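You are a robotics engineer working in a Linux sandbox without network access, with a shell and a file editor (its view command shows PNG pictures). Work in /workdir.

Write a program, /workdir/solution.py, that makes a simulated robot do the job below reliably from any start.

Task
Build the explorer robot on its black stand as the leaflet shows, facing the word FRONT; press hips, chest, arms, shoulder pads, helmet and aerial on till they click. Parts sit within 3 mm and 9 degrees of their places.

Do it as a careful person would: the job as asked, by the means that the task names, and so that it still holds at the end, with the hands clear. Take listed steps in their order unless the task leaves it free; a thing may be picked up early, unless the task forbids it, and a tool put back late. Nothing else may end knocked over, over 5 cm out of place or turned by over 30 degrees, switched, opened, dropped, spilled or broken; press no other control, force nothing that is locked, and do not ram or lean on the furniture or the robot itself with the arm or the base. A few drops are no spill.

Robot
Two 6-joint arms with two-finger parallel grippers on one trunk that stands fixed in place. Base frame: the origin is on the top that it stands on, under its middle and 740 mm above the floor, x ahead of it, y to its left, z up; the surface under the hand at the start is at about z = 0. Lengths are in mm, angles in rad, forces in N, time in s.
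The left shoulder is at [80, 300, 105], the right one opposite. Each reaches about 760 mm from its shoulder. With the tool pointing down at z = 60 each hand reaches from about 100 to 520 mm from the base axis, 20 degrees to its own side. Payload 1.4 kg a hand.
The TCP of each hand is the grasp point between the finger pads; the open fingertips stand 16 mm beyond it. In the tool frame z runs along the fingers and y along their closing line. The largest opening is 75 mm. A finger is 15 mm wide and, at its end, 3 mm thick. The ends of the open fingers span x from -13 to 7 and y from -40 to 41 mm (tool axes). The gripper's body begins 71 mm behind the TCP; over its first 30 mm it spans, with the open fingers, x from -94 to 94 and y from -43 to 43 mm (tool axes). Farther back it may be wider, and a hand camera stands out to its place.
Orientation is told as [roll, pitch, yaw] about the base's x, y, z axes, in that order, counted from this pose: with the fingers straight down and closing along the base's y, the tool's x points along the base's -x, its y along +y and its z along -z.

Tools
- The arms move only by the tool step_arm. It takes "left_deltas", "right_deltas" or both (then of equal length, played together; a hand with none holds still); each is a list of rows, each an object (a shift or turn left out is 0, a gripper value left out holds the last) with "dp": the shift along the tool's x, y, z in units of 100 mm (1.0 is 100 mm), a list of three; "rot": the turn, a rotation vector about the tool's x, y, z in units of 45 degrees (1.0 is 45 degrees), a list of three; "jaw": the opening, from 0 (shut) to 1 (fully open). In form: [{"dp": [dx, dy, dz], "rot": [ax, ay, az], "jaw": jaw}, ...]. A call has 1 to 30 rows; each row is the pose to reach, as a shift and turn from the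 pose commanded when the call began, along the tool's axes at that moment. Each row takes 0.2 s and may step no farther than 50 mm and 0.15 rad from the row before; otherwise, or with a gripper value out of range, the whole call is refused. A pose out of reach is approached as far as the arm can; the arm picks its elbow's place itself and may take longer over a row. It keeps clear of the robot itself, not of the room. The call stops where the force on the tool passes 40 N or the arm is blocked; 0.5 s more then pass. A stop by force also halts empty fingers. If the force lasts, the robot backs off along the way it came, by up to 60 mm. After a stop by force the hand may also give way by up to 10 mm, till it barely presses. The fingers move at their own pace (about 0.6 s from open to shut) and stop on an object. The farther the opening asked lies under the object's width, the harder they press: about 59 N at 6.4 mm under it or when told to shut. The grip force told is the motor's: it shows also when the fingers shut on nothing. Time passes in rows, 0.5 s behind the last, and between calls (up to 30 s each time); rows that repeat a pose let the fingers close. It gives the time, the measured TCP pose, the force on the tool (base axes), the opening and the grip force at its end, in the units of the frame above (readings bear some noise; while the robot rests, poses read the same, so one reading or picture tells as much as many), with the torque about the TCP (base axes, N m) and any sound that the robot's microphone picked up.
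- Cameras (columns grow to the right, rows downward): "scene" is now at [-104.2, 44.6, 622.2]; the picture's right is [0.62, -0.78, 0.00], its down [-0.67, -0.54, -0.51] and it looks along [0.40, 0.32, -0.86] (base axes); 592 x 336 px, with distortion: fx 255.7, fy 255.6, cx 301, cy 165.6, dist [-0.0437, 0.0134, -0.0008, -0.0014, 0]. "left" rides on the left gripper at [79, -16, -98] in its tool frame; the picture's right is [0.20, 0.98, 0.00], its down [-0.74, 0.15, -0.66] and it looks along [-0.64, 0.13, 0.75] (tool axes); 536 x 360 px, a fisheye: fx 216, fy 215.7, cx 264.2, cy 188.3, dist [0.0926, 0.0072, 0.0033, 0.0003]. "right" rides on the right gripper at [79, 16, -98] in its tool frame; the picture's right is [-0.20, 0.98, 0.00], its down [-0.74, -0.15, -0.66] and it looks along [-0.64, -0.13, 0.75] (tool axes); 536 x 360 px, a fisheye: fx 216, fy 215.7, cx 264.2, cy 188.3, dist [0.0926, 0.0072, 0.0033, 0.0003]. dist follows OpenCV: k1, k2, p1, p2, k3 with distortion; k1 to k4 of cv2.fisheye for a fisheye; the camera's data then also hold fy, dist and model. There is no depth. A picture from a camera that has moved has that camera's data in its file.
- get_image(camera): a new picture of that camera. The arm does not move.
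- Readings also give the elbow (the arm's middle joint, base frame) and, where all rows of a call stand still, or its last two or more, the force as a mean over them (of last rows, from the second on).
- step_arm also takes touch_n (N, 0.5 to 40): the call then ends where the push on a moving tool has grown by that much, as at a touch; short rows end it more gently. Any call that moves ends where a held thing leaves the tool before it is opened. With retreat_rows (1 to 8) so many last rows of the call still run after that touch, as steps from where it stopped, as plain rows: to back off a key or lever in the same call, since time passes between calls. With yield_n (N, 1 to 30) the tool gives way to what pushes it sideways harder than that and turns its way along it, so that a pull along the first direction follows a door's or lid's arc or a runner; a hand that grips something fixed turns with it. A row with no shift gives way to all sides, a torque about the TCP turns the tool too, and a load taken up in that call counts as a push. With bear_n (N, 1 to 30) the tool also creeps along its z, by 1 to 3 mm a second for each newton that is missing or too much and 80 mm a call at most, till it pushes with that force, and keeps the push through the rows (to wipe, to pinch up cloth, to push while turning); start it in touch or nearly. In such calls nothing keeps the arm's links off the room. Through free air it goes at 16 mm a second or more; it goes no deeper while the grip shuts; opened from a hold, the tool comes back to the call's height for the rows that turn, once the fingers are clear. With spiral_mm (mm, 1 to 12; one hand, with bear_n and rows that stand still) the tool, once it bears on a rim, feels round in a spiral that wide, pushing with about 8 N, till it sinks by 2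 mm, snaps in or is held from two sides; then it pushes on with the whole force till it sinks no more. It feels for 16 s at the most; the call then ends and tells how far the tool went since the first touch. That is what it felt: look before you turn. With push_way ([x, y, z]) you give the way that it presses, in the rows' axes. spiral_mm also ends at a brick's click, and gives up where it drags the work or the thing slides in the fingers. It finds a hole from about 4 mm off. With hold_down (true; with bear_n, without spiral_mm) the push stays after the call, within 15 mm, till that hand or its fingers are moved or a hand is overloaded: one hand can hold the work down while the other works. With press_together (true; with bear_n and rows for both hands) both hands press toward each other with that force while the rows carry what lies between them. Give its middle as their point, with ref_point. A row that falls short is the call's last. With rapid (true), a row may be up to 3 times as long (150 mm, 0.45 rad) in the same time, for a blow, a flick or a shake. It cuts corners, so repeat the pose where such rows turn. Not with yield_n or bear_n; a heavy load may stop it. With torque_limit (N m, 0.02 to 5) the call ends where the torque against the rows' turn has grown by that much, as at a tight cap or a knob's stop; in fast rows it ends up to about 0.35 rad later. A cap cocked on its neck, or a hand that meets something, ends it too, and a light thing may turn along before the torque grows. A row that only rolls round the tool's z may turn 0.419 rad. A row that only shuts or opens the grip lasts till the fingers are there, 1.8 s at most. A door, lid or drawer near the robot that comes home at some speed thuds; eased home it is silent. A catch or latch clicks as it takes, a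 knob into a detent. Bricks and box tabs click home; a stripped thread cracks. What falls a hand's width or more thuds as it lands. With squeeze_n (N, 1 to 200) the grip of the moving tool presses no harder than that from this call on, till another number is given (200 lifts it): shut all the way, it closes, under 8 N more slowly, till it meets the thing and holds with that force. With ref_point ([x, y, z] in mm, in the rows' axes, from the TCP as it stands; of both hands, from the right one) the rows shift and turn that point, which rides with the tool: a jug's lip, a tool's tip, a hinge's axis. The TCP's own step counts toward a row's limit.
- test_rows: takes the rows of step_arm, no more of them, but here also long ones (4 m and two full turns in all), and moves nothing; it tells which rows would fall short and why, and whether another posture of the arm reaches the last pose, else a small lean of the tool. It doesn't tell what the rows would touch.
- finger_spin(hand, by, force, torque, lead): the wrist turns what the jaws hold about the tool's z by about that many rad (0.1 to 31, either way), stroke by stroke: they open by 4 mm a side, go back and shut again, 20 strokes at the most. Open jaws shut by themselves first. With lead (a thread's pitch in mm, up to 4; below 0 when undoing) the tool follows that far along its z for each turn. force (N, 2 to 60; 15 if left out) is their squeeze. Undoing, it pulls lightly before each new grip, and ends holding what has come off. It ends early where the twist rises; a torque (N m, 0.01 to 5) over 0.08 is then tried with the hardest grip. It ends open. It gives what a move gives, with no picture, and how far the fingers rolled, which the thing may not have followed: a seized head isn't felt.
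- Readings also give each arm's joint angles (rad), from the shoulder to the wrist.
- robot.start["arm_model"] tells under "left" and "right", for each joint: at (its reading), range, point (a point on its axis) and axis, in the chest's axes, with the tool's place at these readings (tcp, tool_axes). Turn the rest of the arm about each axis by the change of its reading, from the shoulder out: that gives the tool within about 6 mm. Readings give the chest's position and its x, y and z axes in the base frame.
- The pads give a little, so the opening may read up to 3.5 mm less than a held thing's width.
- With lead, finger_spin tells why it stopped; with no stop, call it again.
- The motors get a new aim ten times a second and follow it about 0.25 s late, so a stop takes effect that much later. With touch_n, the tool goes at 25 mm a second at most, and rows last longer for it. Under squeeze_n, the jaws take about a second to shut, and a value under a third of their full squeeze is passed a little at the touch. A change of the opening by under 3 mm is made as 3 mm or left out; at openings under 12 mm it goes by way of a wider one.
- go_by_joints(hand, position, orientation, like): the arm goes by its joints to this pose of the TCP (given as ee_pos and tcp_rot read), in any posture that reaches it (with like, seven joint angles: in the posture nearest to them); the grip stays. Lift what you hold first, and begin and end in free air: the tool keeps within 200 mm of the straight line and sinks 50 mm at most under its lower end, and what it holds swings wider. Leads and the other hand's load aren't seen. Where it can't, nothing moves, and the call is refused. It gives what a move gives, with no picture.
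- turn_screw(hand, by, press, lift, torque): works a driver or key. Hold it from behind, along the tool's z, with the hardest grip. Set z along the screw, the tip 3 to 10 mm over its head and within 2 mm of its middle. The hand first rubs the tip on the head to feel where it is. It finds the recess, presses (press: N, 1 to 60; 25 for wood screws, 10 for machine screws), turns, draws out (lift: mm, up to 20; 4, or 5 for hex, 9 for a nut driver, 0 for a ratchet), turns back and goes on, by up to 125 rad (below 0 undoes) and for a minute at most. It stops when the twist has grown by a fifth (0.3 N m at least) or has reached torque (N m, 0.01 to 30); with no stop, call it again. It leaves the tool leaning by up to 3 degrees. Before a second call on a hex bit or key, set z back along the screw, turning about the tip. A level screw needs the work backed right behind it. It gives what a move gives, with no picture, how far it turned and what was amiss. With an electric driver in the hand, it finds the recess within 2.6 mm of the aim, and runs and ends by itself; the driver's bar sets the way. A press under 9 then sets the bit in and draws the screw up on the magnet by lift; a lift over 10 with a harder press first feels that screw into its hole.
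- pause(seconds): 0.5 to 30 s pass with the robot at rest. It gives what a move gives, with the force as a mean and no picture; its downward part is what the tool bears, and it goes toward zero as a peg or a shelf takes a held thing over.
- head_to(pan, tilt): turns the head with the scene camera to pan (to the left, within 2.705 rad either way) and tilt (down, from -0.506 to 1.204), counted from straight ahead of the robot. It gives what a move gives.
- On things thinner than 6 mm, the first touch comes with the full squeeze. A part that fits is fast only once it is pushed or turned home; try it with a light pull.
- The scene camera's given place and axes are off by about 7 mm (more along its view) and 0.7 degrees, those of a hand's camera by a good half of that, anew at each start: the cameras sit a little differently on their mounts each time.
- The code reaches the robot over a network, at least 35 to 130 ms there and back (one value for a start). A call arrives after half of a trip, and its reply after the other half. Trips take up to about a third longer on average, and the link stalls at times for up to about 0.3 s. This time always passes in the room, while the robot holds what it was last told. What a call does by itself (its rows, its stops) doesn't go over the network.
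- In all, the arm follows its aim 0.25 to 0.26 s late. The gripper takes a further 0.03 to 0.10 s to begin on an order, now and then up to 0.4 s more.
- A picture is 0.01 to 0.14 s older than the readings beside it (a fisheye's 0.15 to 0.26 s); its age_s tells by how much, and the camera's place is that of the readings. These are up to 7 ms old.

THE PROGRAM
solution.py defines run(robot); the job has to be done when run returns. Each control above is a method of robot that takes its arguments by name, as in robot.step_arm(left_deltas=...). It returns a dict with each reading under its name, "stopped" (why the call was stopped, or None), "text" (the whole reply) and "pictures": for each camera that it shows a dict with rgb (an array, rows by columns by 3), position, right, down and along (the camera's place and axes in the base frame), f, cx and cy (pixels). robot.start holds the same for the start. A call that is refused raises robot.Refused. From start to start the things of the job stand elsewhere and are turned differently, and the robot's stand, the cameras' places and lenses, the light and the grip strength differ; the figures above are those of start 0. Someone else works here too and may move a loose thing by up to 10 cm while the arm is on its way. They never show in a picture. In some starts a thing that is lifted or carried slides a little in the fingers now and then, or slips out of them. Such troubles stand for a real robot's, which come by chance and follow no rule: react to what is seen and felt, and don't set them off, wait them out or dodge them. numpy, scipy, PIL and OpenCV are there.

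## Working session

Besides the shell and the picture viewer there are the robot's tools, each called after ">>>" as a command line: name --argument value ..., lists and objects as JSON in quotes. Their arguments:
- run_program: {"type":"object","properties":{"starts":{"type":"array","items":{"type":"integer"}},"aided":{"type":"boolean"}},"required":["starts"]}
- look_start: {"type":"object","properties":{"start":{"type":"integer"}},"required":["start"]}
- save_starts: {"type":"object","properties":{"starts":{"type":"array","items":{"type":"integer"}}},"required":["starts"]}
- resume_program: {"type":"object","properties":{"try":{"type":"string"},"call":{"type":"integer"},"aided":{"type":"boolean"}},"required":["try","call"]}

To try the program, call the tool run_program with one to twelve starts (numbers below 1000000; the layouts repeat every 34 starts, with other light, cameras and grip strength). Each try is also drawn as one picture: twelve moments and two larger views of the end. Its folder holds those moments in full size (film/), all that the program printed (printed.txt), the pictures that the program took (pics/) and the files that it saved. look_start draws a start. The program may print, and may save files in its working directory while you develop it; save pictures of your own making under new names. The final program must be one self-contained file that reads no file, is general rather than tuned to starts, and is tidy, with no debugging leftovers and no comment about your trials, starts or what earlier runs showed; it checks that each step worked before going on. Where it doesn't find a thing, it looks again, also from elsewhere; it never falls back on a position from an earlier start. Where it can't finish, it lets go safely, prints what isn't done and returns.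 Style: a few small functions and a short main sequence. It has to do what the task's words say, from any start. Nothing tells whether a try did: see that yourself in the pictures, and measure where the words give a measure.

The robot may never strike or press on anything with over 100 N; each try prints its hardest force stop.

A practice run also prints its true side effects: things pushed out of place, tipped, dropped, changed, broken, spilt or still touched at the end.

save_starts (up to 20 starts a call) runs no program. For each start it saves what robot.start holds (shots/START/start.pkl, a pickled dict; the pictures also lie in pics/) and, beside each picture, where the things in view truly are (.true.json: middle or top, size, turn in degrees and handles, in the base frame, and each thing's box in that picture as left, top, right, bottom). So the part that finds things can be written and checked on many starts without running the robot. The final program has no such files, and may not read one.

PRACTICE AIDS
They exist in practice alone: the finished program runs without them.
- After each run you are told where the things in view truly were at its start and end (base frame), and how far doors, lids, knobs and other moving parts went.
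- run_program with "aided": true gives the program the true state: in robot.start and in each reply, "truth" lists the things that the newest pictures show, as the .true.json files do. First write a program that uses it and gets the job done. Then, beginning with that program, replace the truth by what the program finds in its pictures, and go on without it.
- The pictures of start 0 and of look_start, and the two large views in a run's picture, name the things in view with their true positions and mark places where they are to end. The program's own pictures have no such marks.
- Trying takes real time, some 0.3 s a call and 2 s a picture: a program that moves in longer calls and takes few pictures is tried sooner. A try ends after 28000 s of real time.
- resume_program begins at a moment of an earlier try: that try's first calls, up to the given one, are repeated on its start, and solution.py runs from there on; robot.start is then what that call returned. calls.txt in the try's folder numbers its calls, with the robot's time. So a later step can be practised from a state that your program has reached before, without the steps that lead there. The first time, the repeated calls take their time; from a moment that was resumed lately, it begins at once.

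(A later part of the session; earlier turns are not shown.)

```bash
cd /workdir; cat arm.py parts.py kin.py devrun.py
```

```text
from scene import *

STIFFNESS = np.array([90, 90, 90, 10, 10, 10]) * 1e3
OPEN = 75.0

class Trouble(Exception):
    """A step went wrong in a way that calls for a fresh look."""

def friction(q):
    """How far each joint trails its command; it grows with the weight that the joint bears."""
    return np.array([.0035, .001, .002, .009, .009, .01]) + np.abs(weight_lever(q)) * [0, 4.6e-5, 4.4e-5, 7e-5, 7e-5, 0]

def between(A, B, step=8.0):
    """Poses on the straight way from A (left out) to B."""
    d = difference(B, A)
    n = int(max(np.linalg.norm(d[:3]) / step, np.linalg.norm(d[3:]) * 150 / step)) + 1
    return [shifted(A, d * k / n) for k in range(1, n + 1)]

def raised(q, height):
    """Joint angles with the tool brought up to a height, leaning as it must."""
    goal = np.r_[fk(q)[:2, 3], height]
    for _ in range(12 if height > fk(q)[2, 3] else 0):
        J, e = jac(q), goal - fk(q)[:3, 3]
        free = np.diag(np.clip(np.minimum(q - LIMITS[:, 0], LIMITS[:, 1] - q) * 4 - .3, .01, 1))
        A = np.vstack([J[:3], J[3:] * 40]) @ free
        d = free @ np.linalg.solve(A.T @ A + 300 * np.eye(6), A.T @ np.r_[e * 40 / max(40, np.linalg.norm(e)), 0, 0, 0])
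        q = np.clip(q + d, LIMITS[:, 0] + .05, LIMITS[:, 1] - .05)
    return q

class Arm:
    """The left arm: moves in joint space with its friction allowed for, and knows from the mat where it truly is."""

    def __init__(self, robot):
        self.robot, self.mat, self.fix = robot, None, np.eye(4)
        self.snaps, self.pops, self.shunned = 0, 0, []
        self.read(robot.start)
        self.cal = Calibration(inv(read_pose(robot.start)) @ Picture(robot.start["pictures"]["left"]).told)
        self.opening, self.side, self.sag = OPEN, np.zeros(6), np.array([0, 0, .005, -.002, 0, 0])
        self.take_over()

    def listen(self, reply):
        """Counts the clicks of joints that go home, and the pops of those that come apart."""
        heard = reply.get("heard") or ""
        self.snaps, self.pops = self.snaps + heard.count("snap"), self.pops + heard.count("pop")
        return reply

    def read(self, reply):
        self.reply, self.q, self.width = self.listen(reply), ik(read_pose(reply)), reply["left_width"]
        if np.isnan(self.q).any():
            self.q = np.delete(reply["left_joint angles"], 2)

    def take_over(self):
        """Makes the present pose the commanded one, so that later rows count from a known pose."""
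        self.aim = self.q.copy()
        T = fk(self.aim)
        self.read(self.robot.go_by_joints(hand="left", position=T[:3, 3].tolist(),
                                          orientation=Rot.from_matrix(T[:3, :3] @ DOWN).as_euler("xyz").tolist()))

    def send(self, aims, opening=None):
        """Commands joint angles, one row each."""
        rows = [self.aim]
        for aim in aims:
            aim, last = np.clip(aim, LIMITS[:, 0] + .003, LIMITS[:, 1] - .003), rows[-1]
            for n in range(1, 99):
                poses = [fk(last + (aim - last) * k / n) for k in range(n + 1)]
                steps = np.array([difference(a, b) for a, b in zip(poses, poses[1:])])
                if np.linalg.norm(steps[:, :3], axis=1).max() < 48 and np.linalg.norm(steps[:, 3:], axis=1).max() < .145:
                    break
            rows += [last + (aim - last) * k / n for k in range(1, n + 1)]
        self.opening = self.opening if opening is None else float(np.clip(opening, 0, OPEN))
        for first in range(1, len(rows), 30):
            part = rows[first:first + 30]
            deltas = [inv(fk(self.aim)) @ fk(q) for q in part]
            self.read(self.robot.step_arm(left_deltas=[
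                {"dp": (D[:3, 3] / 100).tolist(), "rot": (rotvec(D) * 4 / np.pi).tolist(), "jaw": self.opening / OPEN} for D in deltas]))
            self.aim = part[-1]
            why = self.reply["stopped"] or ("reach" in self.reply["text"] and "a pose was out of reach")
            if why:
                self.take_over()
                raise Trouble(why)

    def follow(self, path, opening=None, rest=2):
        """Runs through joint angles, each command ahead of its joint by the friction."""
        aims, last = [], self.q
        for q in path:
            self.side = np.clip(self.side + (q - last) / .002, -1, 1)
            aims.append(q + self.side * friction(q) - self.sag); last = q
        self.send(aims + aims[-1:] * rest, opening)

    def tool(self, q=None):
        return self.fix @ self.cal.tool(self.q if q is None else q, self.side * .01)

    def joints(self, T):
        return self.cal.joints(inv(self.fix) @ T, self.side * .01)

    def slide(self, T, step=8.0, **how):
        """Moves the tool straight to T."""
        path = [self.joints(U) for U in between(self.tool(), T, step)]
        if min(margin(q) for q in path) <= 0:
            raise Trouble("a straight move is out of reach")
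        self.follow(path, **how)

    def rise(self, height, step=8.0):
        """Lifts the tool straight up; where the arm cannot do so, it leans as it must."""
        T = lifted(self.tool(), height)
        if margin(self.joints(T)) > .02 and self.joints(T)[2] > .36:
            return self.slide(T, step)
        self.follow([raised(self.q, fk(self.q)[2, 3] + height * k / 4) for k in range(1, 5)])

    def slack(self):
        """The command under which every joint stays where it is, in the middle of its friction."""
        return self.q - self.sag

    def miss(self, T, point):
        """How far the shoulder and the two wrist joints have to carry a point of the tool to where the pose T puts it."""
        J = self.cal.trunk()[:3, :3] @ jac(self.q, point)[:3][:, [1, 3, 4]]
        turns = np.linalg.solve(J, apply(T, point) - apply(self.tool(), point))
        return turns, turns * np.linalg.norm(J, axis=0)

    def nudge(self, T, point, tolerance=.35):
        """Taps the wrist joints along till a point of the tool lies on the shoulder's arc through its goal."""
        boost = np.zeros(2)
        for self.rounds in range(10):
            turns, miss = (v[1:] for v in self.miss(T, point))
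            busy = np.abs(miss) > tolerance
            if not busy.any() or boost.max() > .013:
                break
            tap, was = np.zeros(6), self.q
            tap[3:5] = busy * np.sign(turns) * np.minimum(.019 + 1.8 * np.abs(turns) + boost, .06)
            self.send([self.slack() + tap, self.slack(), self.slack()])
            done = (self.q - was)[3:5] / turns
            boost += busy * np.select([done < .3, done > 1.5], [.003, -.003])

    def sink(self, depth, point, more=0.0):
        """Lowers a point of the tool by the shoulder alone, and then by more with the wrist drawing it inward."""
        J, band = jac(self.q, point)[:3], friction(self.q)
        turn_by = depth / -J[2, 1]
        aims = [self.slack() + np.eye(6)[1] * a for a in np.linspace(.7 * band[1], band[1] + turn_by, 5)]
        if more:
            out = self.outward()
            extra = np.linalg.solve(np.array([out, Z]) @ J[:, [1, 3]], [-1.5, -more])
            aims += [aims[-1] + [0, k * extra[0], 0, k * extra[1] + band[3], 0, 0] for k in (.3, .65, 1)]
        self.side[1] = 1
        self.send(aims + aims[-1:] * 2)

    def outward(self):
        """The level direction from the arm's base to its hand."""
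        return unit((self.tool()[:3, 3] - apply(self.cal.trunk(), BASE)) * [1, 1, 0])

    def push(self, base, point, force):
        """Commands the arm beyond base by as much as it takes to bear on a point with this force."""
        self.send([base + jac(self.q, point)[:3].T @ (force @ self.cal.trunk()[:3, :3]) / STIFFNESS] * 2)

    def jaw(self, opening):
        self.send([self.slack()] * 2, opening)

    def holds(self):
        return self.reply["left_gripper_force"] > 15 and self.width > self.opening + 1.5

    def snap(self):
        """A picture with the arm's state."""
        pic = Picture(self.listen(self.robot.get_image(camera="left"))["pictures"]["left"])
        pic.q, pic.push, pic.width, pic.grid = self.q, self.side * .01, self.width, None
        return pic

    def expect(self, pic):
        return self.cal.camera(pic.q, self.cal.terms(pic.q, pic.push))[0]

    def set_pose(self, pic, C):
        pic.pose, pic.tool = C, C @ inv(self.cal.mount())
        pic.blockers = [(gripper(round(pic.width) + 1), pic.tool)]
        tint(pic, self.mat_colour)

    def calibrate(self, pics):
        """Learns the arm's errors from a round of pictures, the surest first. Gives those whose pose the grid told."""
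        seed = max(pics, key=lambda pic: len(ridges(pic)[0]))
        self.mat = find_mat(seed, self.expect(seed))
        self.mat_colour = np.median(np.vstack([pic.rgb[matmask(pic) > 0] for pic in pics]), 0)
        left, done = list(pics), []
        while left:
            for pic in left:
                pic.grid = pic.grid or grid_pose(pic, self.expect(pic), self.mat)
            options = [(unwrap(self.cal, pic, self.mat), pic) for pic in left if pic.grid and (done or pic is seed)]
            options = [(lead, C, pic) for (C, misfit, lead), pic in options if misfit < 100]
            if not options:
                break
            _, C, pic = max(options, key=lambda o: o[0])
            pic.pose = C
            self.cal.learn(pic.q, pic.push, C, pic.grid[1])
            left.remove(pic); done.append(pic)
        self.fit_fingers(pics)
        for pic in done:
            self.set_pose(pic, pic.pose)
        return done

    def look(self):
        """A picture whose pose is taken from the mat's grid where that shows, which also improves the calibration."""
        pic = self.snap()
        C = self.expect(pic)
        pic.grid = grid_pose(pic, C, self.mat)
        if pic.grid:
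            U, misfit, lead = unwrap(self.cal, pic, self.mat)
            pic.info = misfit, lead
            if misfit < 150 and lead > 15:
                cov = pic.grid[1]
                C = shifted(U, cov @ np.linalg.solve(cov + 4 * NOISE, difference(C, U)))
                self.cal.learn(pic.q, pic.push, U, cov)
        self.set_pose(pic, C)
        self.fix = pic.tool @ inv(self.cal.tool(pic.q, pic.push))
        return pic

    def fit_fingers(self, pics):
        """Finds where the camera truly sits on the hand from the fingers in its pictures."""
        views = []
        for pic in pics:
            view = copy.copy(pic); view.pose, view.blockers, view.tints = self.cal.mount0, (), None
            view.own = Shape(*finger_solids(max(pic.width, .1), 4)); views.append(view)
        T = np.eye(4)
        for span in (12, 4):
            T = search(views[0].own, T, views, np.eye(6)[:3], [span] * 3)
        T, share, _ = refine(views[0].own, T, views, np.diag([.01] * 3 + [3e5] * 3))
        self.cal.pin_mount(inv(T) @ self.cal.mount0)
        return share
from fit import *

MAT_TOP, RACK_FLOOR = .3, 4.0
SLANT = [unit(X + Y), unit(X - Y)]

class Kind:
    """A sort of part: its shape, and where it can be gripped as (point, closing axis, width, drawback)."""

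    def __init__(self, name, solids, grips=(), turns=1, mouth=0, lean=0):
        self.name, self.shape, self.grips, self.turns = name, Shape(*solids), grips, turns
        self.mouth, self.round = np.array([0, 0, mouth]), turns > 4
        self.lean = moved(np.eye(4), np.r_[0, 0, 0, 0, lean, 0], self.mouth)
        self.spins = [pose(rz(2 * np.pi * k / turns)) for k in range(turns)]
        self.paints = np.setdiff1d(self.shape.paint, [HOLE])

    @cached_property
    def inside(self):
        """Points that fill the part."""
        points = np.random.default_rng(0).uniform(self.shape.low, self.shape.high, (20000, 3))
        return points[self.shape.gap(np.eye(4), points) < 0]

    @cached_property
    def rests(self):
        """The poses in which it can lie on the table, each with how far it may tip from there."""
        shape, found = self.shape, []
        centre = self.inside.mean(0) * ([0, 0, 1] if self.round else 1)
        for normal in ConvexHull(shape.points).equations[:, :3]:
            R = Rot.align_vectors([-Z], [normal])[0].as_matrix()
            points = (shape.points - centre) @ R.T
            height = -points[:, 2].min()
            foot = ConvexHull(points[points[:, 2] < .4 - height, :2], qhull_options="QJ")
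            lean = -foot.equations[:, 2].max() / height
            if lean > .02:
                found.append((-lean, len(found), pose(R, (0, 0, height) - R @ centre * Z)))
        rests = []
        for lean, _, T in sorted(found):
            if all(T[2, :3] @ S[:3, :3] @ U[2, :3] < .965 for U, _ in rests for S in self.spins):
                rests.append((T, -lean))
        return rests

class Thing:
    def __init__(self, kind, T):
        self.kind, self.shape, self.pose = kind, kind.shape, T

    @property
    def middle(self):
        return apply(self.pose, self.shape.middle)

    @property
    def upright(self):
        return self.pose[2, 2] > .97

    @property
    def freedom(self):
        """How firmly a fit is held to the thing's pose: one that lies, or stands in a hole, may lean."""
        return STANDING if self.upright and self.pose[2, 3] < 2 else LEANING

def socket(z, width):
    return "hole", block(z, z + .05, width, width)

def bore(z, width, **at):
    return "hole", rod(z, z + .05, width, **at)

def arm_kind(name, s):
    x = s * 18.2
    return Kind(name, [("white", block(63, 75, 17, 16.6, x=s * .5)), ("white", block(18, 75, 18, 18, 1.4, x=x)),
                       ("white", block(0, 18, 20, 45, 3.3, x=x, y=-11.5)), ("grey", block(0, 22, 20, 20, 2.6, x=x, y=-44)),
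                       socket(75, 7.9), bore(22, 8.6, x=x, y=-44)],
                [((s * 6, 0, 68), Y, 18, 0), ((x, 0, 62), Y, 18, 1), ((s * 9.6, 0, 69), X, 35, 1), ((x, 0, 40), Y, 18, 4)], mouth=63, lean=-s * .06)

BOOT = Kind("boot", [("purple", block(0, 8.8, 28, 44, 3, y=-4) + ring(16, 24, 26, 2.5, y=1)),
                     ("grey", block(0, 4.8, 22, 9.3, 2, y=-29.4) + ring(8.8, 22, 3.2, 1.5, y=-27.8)), socket(16, 10.3)],
            [((0, 0, 7), X, 28, 0), ((0, -8, 6), Y, 52, 8)])
KNEE = [(s * w / 2, y, z) for z, w, out in ((24, 9, -15), (33, 17.5, -20.6), (43.6, 12.4, -15.7)) for y in (out, -11.5) for s in (-1, 1)]
SHIN = Kind("shin", [("white", ring(0, 28, 29, 4) + ring(15.5, 28, 31, 4, y=1) + ring(44, 22.3, 23.4, 3.2)), ("purple", KNEE), socket(44, 10.3)],
            [((0, 0, 14), X, 28, 0), ((0, 1, 12), Y, 31, 6)])
THIGH = Kind("thigh", [("grey", ring(0, 22, 22, 4) + ring(18, 26, 26, 4) + ring(36, 22, 22, 4)), socket(36, 10.3)],
             [((0, 0, 18), X, 26, 0), ((0, 0, 18), Y, 26, 0)], 4)
HIPS = Kind("hips", [("white", block(0, 12, 68, 28, 4) + ring(20, 58.5, 26.4, 4)), ("white", peg(20, 50, 11.6, 2.5)),
                     ("orange", block(2, 16.5, 15.6, 6, y=-14.6))],
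            [((0, -1.8, 10), Y, 31.6, 0), ((0, 0, 33), X, 11.6, 1), ((0, 0, 33), Y, 11.6, 1)])
WAIST = Kind("waist", [("black", ring(0, 30, 22, 4) + ring(8, 34, 26, 4) + ring(16, 30, 22, 4)), socket(16, 12.3)],
             [((0, 0, 8), X, 34, 0), ((0, 0, 8), Y, 26, 0)], 2)
CHEST = Kind("chest", [("purple", ring(0, 45.5, 30, 4) + ring(26, 60, 36, 5, y=-1) + ring(46, 56, 30, 5)), ("grey", peg(46, 58, 9.6, 2.4)),
                       ("white", block(20, 35.5, 23.5, 6, y=-18.1)), ("grey", block(6, 12, 24, 28, y=30)), ("grey", peg(12, 24.5, 7.2, 2.5, y=32.3))]
             + [("grey", solid) for s in (-1, 1) for solid in (block(14, 30, 19, 20, x=s * 36.8), peg(30, 53.7, 7.1, 2.4, x=s * 39))],
             [((0, -2, 30), Y, 38, 0), ((0, 0, 53), X, 9.6, 3), ((0, 0, 53), Y, 9.6, 3), ((38, 0, 24), Y, 20, 6), ((-38, 0, 24), Y, 20, 6)])
RIGHT_ARM, LEFT_ARM = arm_kind("right arm", -1), arm_kind("left arm", 1)
PAD = Kind("shoulder pad", [("orange", block(0, 10, 20, 28, 3) + ring(16, 14.3, 18.5, 3))], [((0, 0, 7), X, 20, 0), ((0, 0, 7), Y, 28, 0)], 2)
BACKPACK = Kind("backpack", [("grey", block(0, 22, 59, 24, 4)), bore(22, 16.8, x=18), bore(22, 16.8, x=-18)],
                [((0, 0, 14), X, 59, 0), ((0, 0, 14), Y, 24, 0), ((0, 6, 16), X, 59, 1), ((0, -6, 16), X, 59, 1)], 2)
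TANK = Kind("tank", [("blue", disc(0, 13.5) + rod(1.3, 36.2, 16) + disc(42.2, 9.2)), ("grey", rod(42.2, 46, 5))], [((0, 0, 32), X, 16, 0)], 24)
HELMET = Kind("helmet", [("white", ring(0, 24.3, 24.3, 4.3) + block(8, 23, 32, 30, 4.7) + ring(30, 22.4, 22.4, 4.4)), ("white", peg(30, 38.4, 6.1, 2)),
                         ("visor", block(11.2, 20, 22, 5, y=-14.6))],
              [((0, 0, 15), X, 32, 0), ((0, -1, 15), Y, 32, 0)] + [((0, 0, 15), axis, 37.2, 4) for axis in SLANT])
RODS = [[(s * x, y, z) for x, z in ((8.2, 7.6), (5.6, 10), (23.9, 24.8), (21.3, 27.4)) for y in (-2.1, 2.1)] for s in (-1, 1)]
AERIAL = Kind("aerial", [("orange", block(0, 13.6, 16, 16, 2))] + [("orange", solid) for solid in RODS],
              [((0, 0, 8), Y, 16, 0), ((0, 0, 14.5), Y, 16, 1)], 2)
FLAG = Kind("flag", [("grey", rod(0, 88, 8)), ("green", [(x, y, z) for y in (-.5, .5) for x, z in ((4, 63), (4, 86), (32, 74.5))])],
            [((0, 0, 48), rz(a) @ X, 8, 0) for a in np.radians(range(0, 180, 15))])
LANTERN = Kind("lantern", [("black", rod(0, 26.7, 7.8)), ("yellow", rod(26.7, 44, 14)), ("yellow", disc(44, 14) + rod(52.4, 57, 22))],
               [((0, 0, 36), X, 14, 1), ((0, 0, 55), X, 22, 0)], 24)
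STAND = Kind("stand", [("black", ring(0, 132, 96, 17, y=-4) + ring(16, 124.4, 88.4, 15, y=-4))] + [("grey", peg(16, 124.2, 9.5, 3, x=x)) for x in (-21, 21)])
LEAFLET = Kind("leaflet", [("white", [(x, y, z) for x in (-210, 210) for y, z in ((-96, 0), (96, 0), (50, 265), (45, 265))])])
RACK = Kind("rack", [("black", block(0, 20, 28, 96, 3)), bore(20, 9.4, y=32), bore(20, 9.4, y=-32)], turns=2)

# The leaflet's steps: the part's kind, the step that carries it (None: the stand), its seat on that,
# how far above the seat it begins to engage, and whether it clicks.
STEPS = [(BOOT, None, (-21, 0, 16), 108, False), (BOOT, None, (21, 0, 16), 108, False),
         (SHIN, None, (-21, 0, 32), 92, False), (SHIN, None, (21, 0, 32), 92, False),
         (THIGH, None, (-21, 0, 76), 48, False), (THIGH, None, (21, 0, 76), 48, False),
         (HIPS, None, (0, 0, 112), 12, True), (WAIST, 6, (0, 0, 20), 30, False), (CHEST, 6, (0, 0, 36), 14, True),
         (RIGHT_ARM, 8, (-39, 0, -32.3), 23, True), (LEFT_ARM, 8, (39, 0, -32.3), 23, True),
         (PAD, 8, (-39, 0, 43), 10.7, True), (PAD, 8, (39, 0, 43), 10.7, True),
         (BACKPACK, 8, (0, 32.3, 12), 12.5, False), (TANK, 13, (-18, 0, 6), 16, False), (TANK, 13, (18, 0, 6), 16, False),
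         (HELMET, 8, (0, 0, 46), 12, True), (AERIAL, 16, (0, 0, 30), 8.4, True),
         (FLAG, 9, (-18.2, -44, 4), 18, False), (LANTERN, 10, (18.2, -44, 4), 18, False)]
import copy
import itertools
from collections import namedtuple
from functools import cached_property, lru_cache

import cv2
import numpy as np
from scipy.spatial import ConvexHull
from scipy.spatial.transform import Rotation as Rot

# ---------------------------------------------------------------- poses and the left arm's kinematics

X, Y, Z = np.eye(3)
DOWN = np.diag([-1.0, 1.0, -1.0])
BASE, HAND = np.array([60.0, 300, 105]), np.array([-44, 0, -166.25])
LIMITS = np.array([[-2.583, 3.019], [-1.536, 2.059], [0.035, 3.054], [-1.536, 1.536], [0.035, 3.107], [-2.059, 2.059]])


def rx(a):
    c, s = np.cos(a), np.sin(a)
    return np.array([[1, 0, 0], [0, c, -s], [0, s, c]])


def ry(a):
    c, s = np.cos(a), np.sin(a)
    return np.array([[c, 0, s], [0, 1, 0], [-s, 0, c]])


def rz(a):
    c, s = np.cos(a), np.sin(a)
    return np.array([[c, -s, 0], [s, c, 0], [0, 0, 1]])


def pose(R=np.eye(3), p=(0, 0, 0)):
    T = np.eye(4)
    T[:3, :3], T[:3, 3] = R, p
    return T


def inv(T):
    return pose(T[:3, :3].T, -T[:3, :3].T @ T[:3, 3])


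def apply(T, points):
    return points @ T[:3, :3].T + T[:3, 3]


def unit(v):
    return v / np.linalg.norm(v, axis=-1, keepdims=True)


def turn(w):
    return Rot.from_rotvec(w).as_matrix()


def rotvec(T):
    return Rot.from_matrix(T[:3, :3]).as_rotvec()


def difference(A, B):
    """The shift and the rotation vector that lead from pose B to pose A."""
    return np.r_[A[:3, 3] - B[:3, 3], rotvec(A[:3, :3] @ B[:3, :3].T)]


def shifted(T, d):
    return pose(turn(d[3:]) @ T[:3, :3], T[:3, 3] + d[:3])


def moved(T, d, pivot):
    return pose(p=pivot + d[:3]) @ pose(turn(d[3:])) @ pose(p=-pivot) @ T


def lifted(T, height):
    return pose(p=(0, 0, height)) @ T


def tool(yaw, lean, roll=0):
    """The tool's axes when it heads towards yaw and leans outward from pointing down (degrees)."""
    return rz(np.radians(yaw)) @ ry(-np.radians(lean)) @ rx(np.radians(roll)) @ DOWN


def chain(q):
    """The tool's pose, and a point and the axis of each joint."""
    A = rz(-q[0])
    shoulder = BASE + A @ [20, 0, 0]
    elbow = shoulder + A @ ry(q[1]) @ [0, 0, 264]
    wrist = elbow + A @ ry(q[1] + q[2] - np.pi / 2) @ [245, 0, 60]
    B = A @ ry(q[1] + q[2] + q[3] - np.pi)
    knuckle = wrist + B @ [0, 0, -74]
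    C = B @ rx(q[4] - np.pi / 2) @ rz(q[5])
    return (pose(C @ DOWN, knuckle + C @ HAND), np.array([BASE, shoulder, elbow, wrist, knuckle, knuckle]),
            np.array([-Z, A[:, 1], A[:, 1], A[:, 1], B[:, 0], C[:, 2]]))


def fk(q):
    return chain(q)[0]


def jac(q, point=np.zeros(3)):
    """How a point of the tool shifts, and the tool turns, with each joint."""
    T, points, axes = chain(q)
    return np.vstack([np.cross(axes, apply(T, point) - points).T, axes.T])


def links(q):
    """Middles and radii of balls that hold the elbow, the forearm and the wrist motors."""
    _, points, axes = chain(q)
    forearm = points[3] - np.outer(np.linspace(0, 245, 9), rz(-q[0]) @ ry(q[1] + q[2] - np.pi / 2) @ X)
    return np.vstack([forearm, points[2], points[4], points[4] + 58 * axes[4]]), np.array([42, 40, 38, 38, 38, 40, 45, 55, 58, 58, 42, 42])


def weight_lever(q):
    """The lever of the hand's weight about each joint."""
    return -jac(q, np.array([-40, 0, -110]))[2]


def ik(T):
    """Joint angles for a tool pose, or for a list of them; not a number where it is out of reach."""
    C = T[..., :3, :3] @ DOWN
    x, y, z = (T[..., :3, 3] - C @ HAND - BASE).T
    yaw, rows = np.arctan2(y, x), np.moveaxis(C, (-2, -1), (0, 1))
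    ahead, side = np.cos(yaw) * rows[0] + np.sin(yaw) * rows[1], np.cos(yaw) * rows[1] - np.sin(yaw) * rows[0]
    pitch, forearm = np.arctan2(ahead[2], rows[2, 2]), np.hypot(245, 60)
    out, up = np.hypot(x, y) + 74 * np.sin(pitch) - 20, z + 74 * np.cos(pitch)
    with np.errstate(invalid="ignore"):
        bend = np.arccos((out ** 2 + up ** 2 - 264 ** 2 - forearm ** 2) / (2 * 264 * forearm))
    shoulder = np.arctan2(out, up) - np.arctan2(forearm * np.sin(bend), 264 + forearm * np.cos(bend))
    elbow = bend + np.arctan2(60, 245)
    return np.array([-yaw, shoulder, elbow, pitch + np.pi - shoulder - elbow, np.arccos(np.clip(side[2], -1, 1)), np.arctan2(side[0], side[1])]).T


def margin(q):
    """How far the joints keep from their stops; below zero where they cannot take these angles."""
    return np.fmax(np.minimum(q - LIMITS[:, 0], LIMITS[:, 1] - q).min(-1), -1)


def read_pose(reply):
    return pose(Rot.from_euler("xyz", reply["left_tcp_rot"]).as_matrix() @ DOWN, reply["left_ee_pos"])
import sys, os, json, pickle, time, traceback
sys.path.insert(0,'/workdir')
from job import *
np.set_printoptions(precision=2,suppress=True,linewidth=200)
KINDS={'purple boot':BOOT,'white shin':SHIN,'grey thigh':THIGH,'black waist':WAIST,'blue air tank':TANK,'grey backpack':BACKPACK,'flag':FLAG,'yellow lantern':LANTERN,
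 'white hip block':HIPS,'purple chest':CHEST,'orange shoulder pad':PAD,'white helmet':HELMET,'orange aerial':AERIAL,'figure stand':STAND}
LEAF=LEAFLET
def from_truth(n):
    out=[]
    for t in json.load(open(f'/workdir/runs/007_start{n}/truth.json')):
        k=KINDS.get(t['name'])
        if t['name']=='white arm': k=LEFT_ARM if t['centre'][0]<330 else RIGHT_ARM
        yaw=t['yaw']
        if k is None and t['name']!='leaflet': continue
        if t['name']=='leaflet': k=LEAF; yaw=t['yaw']
        R=rz(np.radians(yaw)); T=pose(R,np.array(t['centre'])-R@k.shape.middle); T[2,3]=t['foot_top_z'][0]+.3
        out.append(Thing(k,T))
        if k is LANTERN: out.append(Thing(RACK,pose(R,[*(np.array(t['centre'])+R@[0,32,0])[:2],0])))
    return out
class Logger:
    def __init__(s,robot): s.r=robot; s.start=robot.start; s.log=[]
    def __getattr__(s,name):
        f=getattr(s.r,name)
        def g(**kw):
            r=f(**kw); s.log.append((name,kw,{k:v for k,v in r.items() if k!='pictures'})); return r
        return g
ALL={k.name:k for k in list(globals().values()) if isinstance(k,Kind)}
class Pk(pickle.Pickler):
    def persistent_id(s,o):
        if isinstance(o,Kind): return ('k',o.name)
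        if isinstance(o,Shape):
            for k in ALL.values():
                if k.shape is o: return ('s',k.name)
        if isinstance(o,Logger): return ('r',0)
class Un(pickle.Unpickler):
    def persistent_load(s,i): return s.robot if i[0]=='r' else ALL[i[1]] if i[0]=='k' else ALL[i[1]].shape
SHOTS=[]; CUR={}; T0=time.time()
_look=Arm.look
def logged(self):
    job=CUR['job']; p=_look(self); c=copy.copy(p); c.rgb=p.rgb.astype(np.uint8); c.tints=None
    SHOTS.append((c,[(t.kind.name,t.pose.copy()) for t in job.things],job.held and job.held.kind.name,job.in_hand,len(job.arm.robot.log))); return p
Arm.look=logged
def save_state(job,step):
    Pk(open(f'state{step}.pkl','wb')).dump(job); print('%d %s (call %d) wall %d cpu %d'%(step,STEPS[step][0].name,len(job.arm.robot.log)+CUR.get('base',0),time.time()-T0,time.process_time()))
def resume(robot,run,step,base):
    start=os.getcwd().split('_')[-1]
    u=Un(open(f'/workdir/runs/{run:03d}_{start}/state{step}.pkl','rb')); u.robot=Logger(robot); job=CUR['job']=u.load(); CUR['base']=base; return job
def setup(robot):
    job=CUR['job']=Job(Logger(robot))
    job.first_survey()
    return job
def gauge(job,truth):
    t=next(t for t in truth if t['name']=='figure stand'); R=rz(np.radians(t['yaw'])); T=pose(R,np.array(t['centre'])-R@STAND.shape.middle); T[2,3]=MAT_TOP
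    return T@inv(job.all(STAND)[0].pose)
def drive(robot,first=0,last=20,res=None):
    go(resume(robot,*res) if res else setup(robot),first,last)
def go(job,first,last):
    try:
        for step in range(first,last):
            save_state(job,step)
            if not job.complete(step): break
    except Exception: traceback.print_exc(file=sys.stdout)
    finish(job); print(' '*1500)
def finish(job):
    pickle.dump((SHOTS,job.arm.robot.log),open('log.pkl','wb'))
```

```bash
cd /workdir; cat cam.py calib.py shapes.py
```

```text
from kin import *
GRID = 20.0
class Picture:
    def __init__(self, data):
        self.rgb = data["rgb"].astype(np.float32)
        self.focal = np.array([data["f"], data["fy"]]); self.centre = np.array([data["cx"], data["cy"]])
        self.dist = np.array(data["dist"], float); self.fisheye = data["model"] == "fisheye"
        axes = np.array([data["right"], data["down"], data["along"]], float).T
        u, _, vt = np.linalg.svd(axes)
        self.told = pose(u @ vt, data["position"]); self.pose = self.told.copy()
    tints = own = info = None; blockers = ()
    def shows(self, uv, rim=3):
        return ((uv > rim) & (uv < np.array(self.rgb.shape[1::-1]) - 1 - rim)).all(-1)
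    def pixels(self, v):
        k = self.dist
        if self.fisheye:
            r = np.hypot(v[..., 0], v[..., 1]) + 1e-9
            a = np.arctan2(r, v[..., 2]); a2 = a * a
            n = v[..., :2] * (a * (1 + a2 * (k[0] + a2 * (k[1] + a2 * (k[2] + a2 * k[3])))) / r)[..., None]
        else:
            z = np.maximum(v[..., 2], 1e-3)
            x, y = v[..., 0] / z, v[..., 1] / z; r2 = np.minimum(x * x + y * y, 4)
            g = 1 + r2 * (k[0] + r2 * (k[1] + r2 * k[4]))
            n = np.stack([x * g + 2 * k[2] * x * y + k[3] * (r2 + 2 * x * x), y * g + k[2] * (r2 + 2 * y * y) + 2 * k[3] * x * y], -1)
        return n * self.focal + self.centre
    def project(self, P, T=None):
        T = self.pose if T is None else T
        return self.pixels((P - T[:3, 3]) @ T[:3, :3])
    def rays(self, uv):
        n = (np.asarray(uv, float) - self.centre) / self.focal; k = self.dist
        if self.fisheye:
            d = np.hypot(n[..., 0], n[..., 1]) + 1e-9; a = np.minimum(d, 1.5)
            for _ in range(5):
                a2 = a * a
                a = a - (a * (1 + a2 * (k[0] + a2 * (k[1] + a2 * (k[2] + a2 * k[3])))) - d) / (1 + a2 * (3 * k[0] + a2 * (5 * k[1] + a2 * (7 * k[2] + 9 * a2 * k[3]))))
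            return np.concatenate([n * (np.sin(a) / d)[..., None], np.cos(a)[..., None]], -1)
        v = np.concatenate([n, np.ones(n.shape[:-1] + (1,))], -1)
        for _ in range(8):
            v[..., :2] += (np.asarray(uv) - self.pixels(v)) / self.focal
        return v / np.linalg.norm(v, axis=-1, keepdims=True)
    def on_level(self, uv, z=0.0):
        d = self.rays(uv) @ self.pose[:3, :3].T
        return self.pose[:3, 3] + d * ((z - self.pose[2, 3]) / np.minimum(d[..., 2:], -1e-6))
def sample(im, uv):
    sh = uv.shape[:-1]
    m = np.ascontiguousarray(uv.reshape(-1, 1, 2) if len(sh) != 2 else uv, np.float32)
    return cv2.remap(im, m, None, cv2.INTER_LINEAR, borderMode=cv2.BORDER_REPLICATE).reshape(sh + im.shape[2:])
def matmask(pic):
    L = np.log(cv2.GaussianBlur(pic.rgb, (0, 0), 1.2) + 6)
    gr, bg = L[..., 1] - L[..., 0], L[..., 2] - L[..., 1]
    return ((gr > 0.16) & (bg > -0.45) & (bg < 0.03)).astype(np.uint8)
def ridges(pic):
    """unit rays of points on the grid lines and normals of planes through line and camera"""
    mask = cv2.erode(matmask(pic), np.ones((5, 5), np.uint8))
    g = np.log(cv2.GaussianBlur(pic.rgb @ np.float32([.3, .4, .3]), (0, 0), 1.1) + 6)
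    d = lambda im, x, y: cv2.Sobel(im, cv2.CV_32F, x, y, ksize=3) / (8 if x + y == 1 else 4)
    gx, gy, xx, yy, xy = d(g, 1, 0), d(g, 0, 1), d(g, 2, 0), d(g, 0, 2), d(g, 1, 1)
    a, b = (cv2.GaussianBlur(t, (0, 0), 0.7) for t in ((xx - yy) / 2, xy))
    lam = (xx + yy) / 2 - np.hypot(a, b)
    y, x = np.nonzero((mask > 0) & (lam < -0.004) & (np.hypot(a, b) > -0.3 * lam))
    w = -lam * (lam < 0) * mask
    a2, b2 = (cv2.GaussianBlur(t * w, (0, 0), 2.0)[y, x] for t in (a, b))
    ang = 0.5 * np.arctan2(-b2, -a2); n = np.stack([np.cos(ang), np.sin(ang)], 1)
    t = -(gx[y, x] * n[:, 0] + gy[y, x] * n[:, 1]) / lam[y, x]
    ok = np.abs(t) < 0.55
    uv = (np.stack([x, y], 1) + n * t[:, None])[ok]; n = n[ok]
    r = pic.rays(uv); m = np.cross(r, pic.rays(uv + n[:, ::-1] * [1, -1]))
    return r, m / np.linalg.norm(m, axis=1, keepdims=True), -lam[y, x][ok], uv
def level(R, r, m, w):
    for s in (0.2, 0.12, 0.08, 0.05, 0.05, 0.04, 0.04):
        M = m @ R.T; ax = (np.abs(M[:, 1]) < np.abs(M[:, 0])).astype(int)
        e = M[np.arange(len(M)), ax]; J = np.cross(M, np.eye(3)[ax])
        W = w / (1 + (e / s) ** 2) ** 2 * ((r @ R[2]) < -0.15)
        R = turn(-np.linalg.solve(J.T * W @ J + 1e-3 * np.eye(3), J.T * W @ e)) @ R
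    return R
def gridterms(T, r, m):
    D = r @ T[:3, :3].T; M = m @ T[:3, :3].T; i = np.arange(len(r))
    ax = (np.abs(M[:, 0]) < np.abs(M[:, 1])).astype(int)   # coordinate that is constant along the line
    h = T[2, 3]; s = -h / np.minimum(D[:, 2], -1e-3)
    off = D[i, ax] * s; c = T[ax, 3] + off
    e = (c + GRID / 2) % GRID - GRID / 2
    N = np.eye(3)[ax] * h + np.outer(off, [0, 0, 1]); rho = np.hypot(h, off); N /= rho[:, None]
    k = 216 / s
    res = e * h / rho * k; gap = GRID * h / rho * k
    J = np.hstack([N * k[:, None], np.cross(D, N) * 216])
    ok = (D[:, 2] < -0.1) & (gap > 5) & (np.abs(M[i, 1 - ax]) < 0.2)
    return res, J, gap, ok, c, ax
def gridfit(T, r, m, w, scales=(3, 2, 2, 1.2, 1.2, 0.7, 0.7, 0.5, 0.5)):
    for s in scales:
        res, J, gap, ok, c, ax = gridterms(T, r, m)
        W = w * ok * (gap > 4 * s) / (1 + (res / s) ** 2) ** 2
        H = J.T * W @ J
        T = shifted(T, -np.linalg.solve(H + np.diag([.1] * 3 + [3000] * 3), J.T * W @ res))
    res, J, gap, ok, c, ax = gridterms(T, r, m)
    return T, H, float((w * ok * (np.abs(res) < 0.7)).sum()), float((w*ok).sum())
def gridpose(pic, T, wide=True):
    r, m, w, uv = ridges(pic); w = np.minimum(w / 0.015, 1)
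    if len(r) < 100: return None
    R = level(T[:3, :3], r, m, w); best = None
    for tilt in ([0,0,0],[.015,0,0],[-.015,0,0],[0,.015,0],[0,-.015,0]):
        T1 = pose(turn(tilt)@R, T[:3, 3]); res, J, gap, ok, c, ax = gridterms(T1, r, m)
        ok &= gap > 9
        hs = np.arange(-25, 25.1, 1.0) + T[2, 3]; off = (c - T[ax, 3]) / T[2, 3]
        Z = np.array([np.exp(2j * np.pi / GRID * (T[a, 3] + np.outer(hs, off[ok & (ax == a)]))) @ w[ok & (ax == a)] for a in (0, 1)])
        k = np.abs(Z).sum(0).argmax()
        T1[:3, 3] = [*(T[:2, 3] - np.angle(Z[:, k]) * GRID / 2 / np.pi), hs[k]]
        out = gridfit(T1, r, m, w)
        if best is None or out[2] > best[2]: best = out
    return best
from cam import *

class Calibration:
    """Where an arm's tool and camera truly are, learnt from the mat's grid.

    Unknowns, six of each: joint offsets, joint play, give under gravity, place of the trunk, camera mount."""
    SPREAD = np.array([.035] * 6 + [.003, .001, .001, .002, .001, .001] + [1e-5, .006, .004, .006, .008, 1e-5]
                      + [60, 60, 3, .005, .008, .15] + [4] * 3 + [.005] * 3)

    def __init__(self, mount):
        self.mount0 = mount
        self.x = np.zeros(30); self.x[[13, 15, 16, 22]] = .006, .005, .01, -.017; self.cov = np.diag(self.SPREAD ** 2)
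        self.prior = np.diag(self.SPREAD ** -2.0); self.pull = self.prior @ self.x
        self.seen = []

    def terms(self, q, push):
        load = weight_lever(q) / [1, 300, 300, 100, 100, 100]
        return np.hstack([np.eye(6), np.diag(np.tanh(push / .004)), np.diag(load)])

    def trunk(self):
        return shifted(np.eye(4), self.x[18:24])

    def mount(self):
        return shifted(self.mount0, self.x[24:])

    def tool(self, q, push=np.zeros(6)):
        return self.trunk() @ fk(q + self.terms(q, push) @ self.x[:18])

    def joints(self, T, push=np.zeros(6)):
        q = ik(inv(self.trunk()) @ T)
        return q - self.terms(q, push) @ self.x[:18]

    def camera(self, q, B):
        T, points, axes = chain(q + B @ self.x[:18])
        C = T @ self.mount()
        J = np.zeros((6, 30))
        J[:, :18] = np.vstack([np.cross(axes, C[:3, 3] - points).T, axes.T]) @ B
        J[:, 18:24] = np.eye(6); J[:3, 21:24] = np.cross(np.eye(3), C[:3, 3]).T
        J[:3, 24:27] = J[3:, 27:] = T[:3, :3]
        return self.trunk() @ C, J

    def pin_mount(self, mount):
        """Takes in where the camera sees the point between the fingers."""
        A = np.zeros((3, 30)); A[:, 24:27] = np.eye(3); A[:, 27:] = np.cross(self.mount0[:3, 3], np.eye(3)).T
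        self.prior += A.T @ A / .15 ** 2; self.pull += A.T @ A[:, 24:] @ difference(mount, self.mount0) / .15 ** 2
        self.solve()

    def learn(self, q, push, C, cov):
        self.seen = self.seen[-79:] + [(q, self.terms(q, push), C, np.linalg.inv(cov + NOISE))]
        self.solve()

    def solve(self):
        for _ in range(2):
            H, g = self.prior.copy(), self.pull - self.prior @ self.x
            for q, B, C, W in self.seen:
                model, J = self.camera(q, B)
                e = difference(C, model)
                W = W / (1 + e @ W @ e / 25)
                H += J.T @ W @ J; g += J.T @ W @ e
            self.cov = np.linalg.inv(H); self.x = self.x + self.cov @ g

NOISE = np.diag(np.array([.6] * 3 + [.003] * 3) ** 2)

def grid_pose(pic, C, mat):
    """The camera's pose by the mat's grid, to within whole squares, and its covariance; None where too little of it shows."""
    out = gridpose(pic, inv(mat) @ C)
    if out is None or out[2] < 200 or out[2] < .66 * out[3]:
        return None
    A = np.kron(np.eye(2), mat[:3, :3])
    return mat @ out[0], A @ np.linalg.inv(out[1] + np.diag([.01] * 3 + [100] * 3)) @ A.T * 4

def unwrap(cal, pic, mat):
    """Picks the grid's square by the calibration: the pose, its misfit, and by how much the next square is worse."""
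    C, J = cal.camera(pic.q, cal.terms(pic.q, pic.push))
    T, cov = pic.grid
    W = np.linalg.inv(J @ cal.cov @ J.T + NOISE + cov)
    near = np.rint(mat[:3, :2].T @ (C - T)[:3, 3] / GRID)
    poses = [pose(p=mat[:3, :2] @ (near + [i, j]) * GRID) @ T for i in (-1, 0, 1) for j in (-1, 0, 1)]
    misfit = np.array([difference(U, C) @ W @ difference(U, C) for U in poses])
    return poses[misfit.argmin()], misfit.min(), np.sort(misfit)[1] - misfit.min()

def find_mat(pic, C):
    """A frame on the mat's grid, fixed so that the camera of this picture stands where it is thought to."""
    r, m, w, uv = ridges(pic)
    lines = np.cross(m @ C[:3, :3].T, [0, 0, 1])
    frame = pose(rz(np.angle(np.minimum(w, .015) @ np.exp(4j * np.arctan2(lines[:, 1], lines[:, 0]))) / 4), (0, 0, .3))
    guess = inv(frame) @ C
    T = gridpose(pic, guess)[0]
    return pose(p=C[:3, 3] * [1, 1, 0]) @ pose(rz(-difference(T, guess)[5])) @ pose(p=-(frame @ T)[:3, 3] * [1, 1, 0]) @ frame
from calib import *

# Each paint's tint on an upright face (log red/green, log blue/green, log brightness, all against the mat's colour)
# and how far hue and brightness stray from that.
TINTS = {"white": (0, -.03, .3, .07, .4), "grey": (-.04, -.02, -.15, .07, .35), "black": (-.03, .02, -.85, .08, .35),
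         "purple": (.44, .7, -.2, .2, .6), "orange": (.52, -.58, -.25, .17, .6), "blue": (-.68, .19, -.3, .16, .6),
         "yellow": (.14, -.92, 0, .18, .6), "green": (-.27, -.56, -.25, .13, .6), "mat": (-.32, -.09, -.7, .07, .5),
         "wood": (.13, -.22, -.05, .055, .6), "visor": (-.5, .2, -.6, .3, .5), "hole": (0, 0, -1.3, .3, .6), "any": (0, 0, 0, 9, 9)}
PAINTS, PALETTE = list(TINTS), np.float32(list(TINTS.values()))
MAT, WOOD, HOLE, ANY = (PAINTS.index(name) for name in ("mat", "wood", "hole", "any"))

def likeness(tints, paint, rise=None):
    """From 0 to 1, how like a paint the tints are; rise is the upward part of the face's normal, if that is known."""
    p = PALETTE[paint]
    shade = tints[..., 2] - p[..., 2] - .55 * (.5 if rise is None else rise)
    d = ((tints[..., 0] - p[..., 0]) ** 2 + (tints[..., 1] - p[..., 1]) ** 2) / p[..., 3] ** 2
    return (1 + (d + (shade / p[..., 4]) ** 2 * (.3 if rise is None else 1)) / 6) ** -2

def tint(pic, mat_colour):
    logs = np.log(cv2.GaussianBlur(pic.rgb, (0, 0), .7) / mat_colour * [.7, 1, .9] + .08)
    red, blue = logs[..., 0] - logs[..., 1], logs[..., 2] - logs[..., 1]
    red = np.where(pic.rgb[..., 0] > 245, np.maximum(red, np.minimum(-.6 * blue, .13)), red)
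    pic.tints = np.dstack([red, blue, logs.mean(-1)]).astype(np.float32)

def ring(z, wx, wy, c=0.0, x=0.0, y=0.0):
    """Corners of a level rectangle, cut off by c."""
    a, b = wx / 2, wy / 2
    return [(x + i * u, y + j * v, z) for u, v in ([(a - c, b), (a, b - c)] if c else [(a, b)]) for i in (-1, 1) for j in (-1, 1)]

def disc(z, d, x=0.0, y=0.0):
    return [(x + d / 2 * np.cos(a), y + d / 2 * np.sin(a), z) for a in np.arange(16) * np.pi / 8]

def block(z0, z1, *size, **at):
    return ring(z0, *size, **at) + ring(z1, *size, **at)

def rod(z0, z1, d, **at):
    return disc(z0, d, **at) + disc(z1, d, **at)

def peg(z0, z1, w, tip, **at):
    return block(z0, z1 - tip, w, w, **at) + ring(z1, w - 2 * tip * .6, w - 2 * tip * .6, **at)

class Shape:
    """A union of painted convex solids."""

    def __init__(self, *solids):
        self.solids = solids
        self.points = np.vstack([p for _, p in solids]).astype(float)
        planes, first, paint, edges, start = [], [], [], [], 0
        for name, points in solids:
            hull = ConvexHull(points)
            alike = (np.abs(hull.equations[:, None] - hull.equations) < [.02, .02, .02, .3]).all(-1)
            faces, face = np.unique(alike.argmax(1), return_inverse=True)
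            for i, corners in enumerate(hull.simplices):
                for k, j in enumerate(hull.neighbors[i]):
                    if face[i] < face[j]:
                        edges.append([*np.delete(corners, k) + start, face[i] + len(planes), face[j] + len(planes)])
            first.append(len(planes)); planes += list(hull.equations[faces]); paint += [PAINTS.index(name)] * len(faces)
            start += len(points)
        self.planes, self.first, self.paint, self.edges = map(np.array, (planes, first, paint, edges))
        self.solid = np.searchsorted(self.first, np.arange(len(planes)), "right") - 1
        self.low, self.high = self.points.min(0), self.points.max(0)
        ends = self.points[self.edges[:, :2]]
        dots = np.vstack([np.linspace(a, b, int(np.linalg.norm(b - a) / 7) + 2) for a, b in ends])
        self.dots = dots[np.unique(np.rint(dots / 3), axis=0, return_index=True)[1]]
        self.middle, self.radius = (self.low + self.high) / 2, np.linalg.norm(self.high - self.low) / 2

    def cast(self, T, origin, rays):
        """Distance along each ray to the shape standing at T (inf for a miss), and the face that it meets."""
        o, r = (origin - T[:3, 3]) @ T[:3, :3], rays @ T[:3, :3]
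        reach, face = np.full(len(r), np.inf), np.zeros(len(r), int)
        v = self.middle - o
        near = np.nonzero(v @ v - np.maximum(r @ v, 0) ** 2 < self.radius ** 2)[0]
        if len(near):
            slope = (r[near] @ self.planes[:, :3].T).astype(np.float32) + np.float32(1e-9)
            t = -(self.planes[:, :3] @ o + self.planes[:, 3]).astype(np.float32) / slope
            enter = np.where(slope < 0, t, -np.inf)
            a = np.maximum.reduceat(enter, self.first, 1)
            a[(a > np.minimum.reduceat(np.where(slope > 0, t, np.inf), self.first, 1)) | (a < 0)] = np.inf
            reach[near] = a.min(1)
            face[near] = np.where(self.solid == a.argmin(1)[:, None], enter, -np.inf).argmax(1)
        return reach, face

    def gap(self, T, points):
        """How far points lie outside the shape (at least); below zero inside."""
        local = (points - T[:3, 3]) @ T[:3, :3]
        return np.maximum.reduceat(local @ self.planes[:, :3].T + self.planes[:, 3], self.first, -1).min(-1)

FINGER = [(14.7, -3.8, 6.3, .1, 2.6), (8.7, -11, 6.1, .3, 3.8), (-6.3, -23.3, 6, .6, 5.9), (-23.3, -33.7, 8.6, .5, 9.1),
          (-46.3, -51, 9.4, 1.1, 17.4), (-63, -56, 11, 1, 24)]

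def finger_solids(width, count):
    cuts = [[[(x, s * (width / 2 + gap + t), z) for x in (a, b) for t in (0, thick)] for z, a, b, gap, thick in FINGER] for s in (-1, 1)]
    return [("any", c[k] + c[k + 1]) for c in cuts for k in range(count)]

@lru_cache(100)
def gripper(width):
    """The fingers at an opening, and the body behind them, in the tool frame."""
    return Shape(*finger_solids(width, 5), ("any", block(-100, -63, 106, max(86, width + 50), x=-41)))

LENS = pose(np.array([[.203, -.738, -.643], [.979, .153, .133], [0, -.657, .754]]), (79, -16, -98))
WRIST = Shape(("any", apply(LENS, np.array(block(-24, 3, 24, 24)))), ("any", block(-135, -100, 76, 30, x=34, y=-16)),
              ("any", rod(-200, -100, 78, x=-44)))
BODY = Shape(("any", rod(0, 160, 132, x=60, y=300)), ("any", block(0, 4, 76, 216, x=50, y=300)), ("any", rod(0, 600, 120, x=-12, y=-8)))
```

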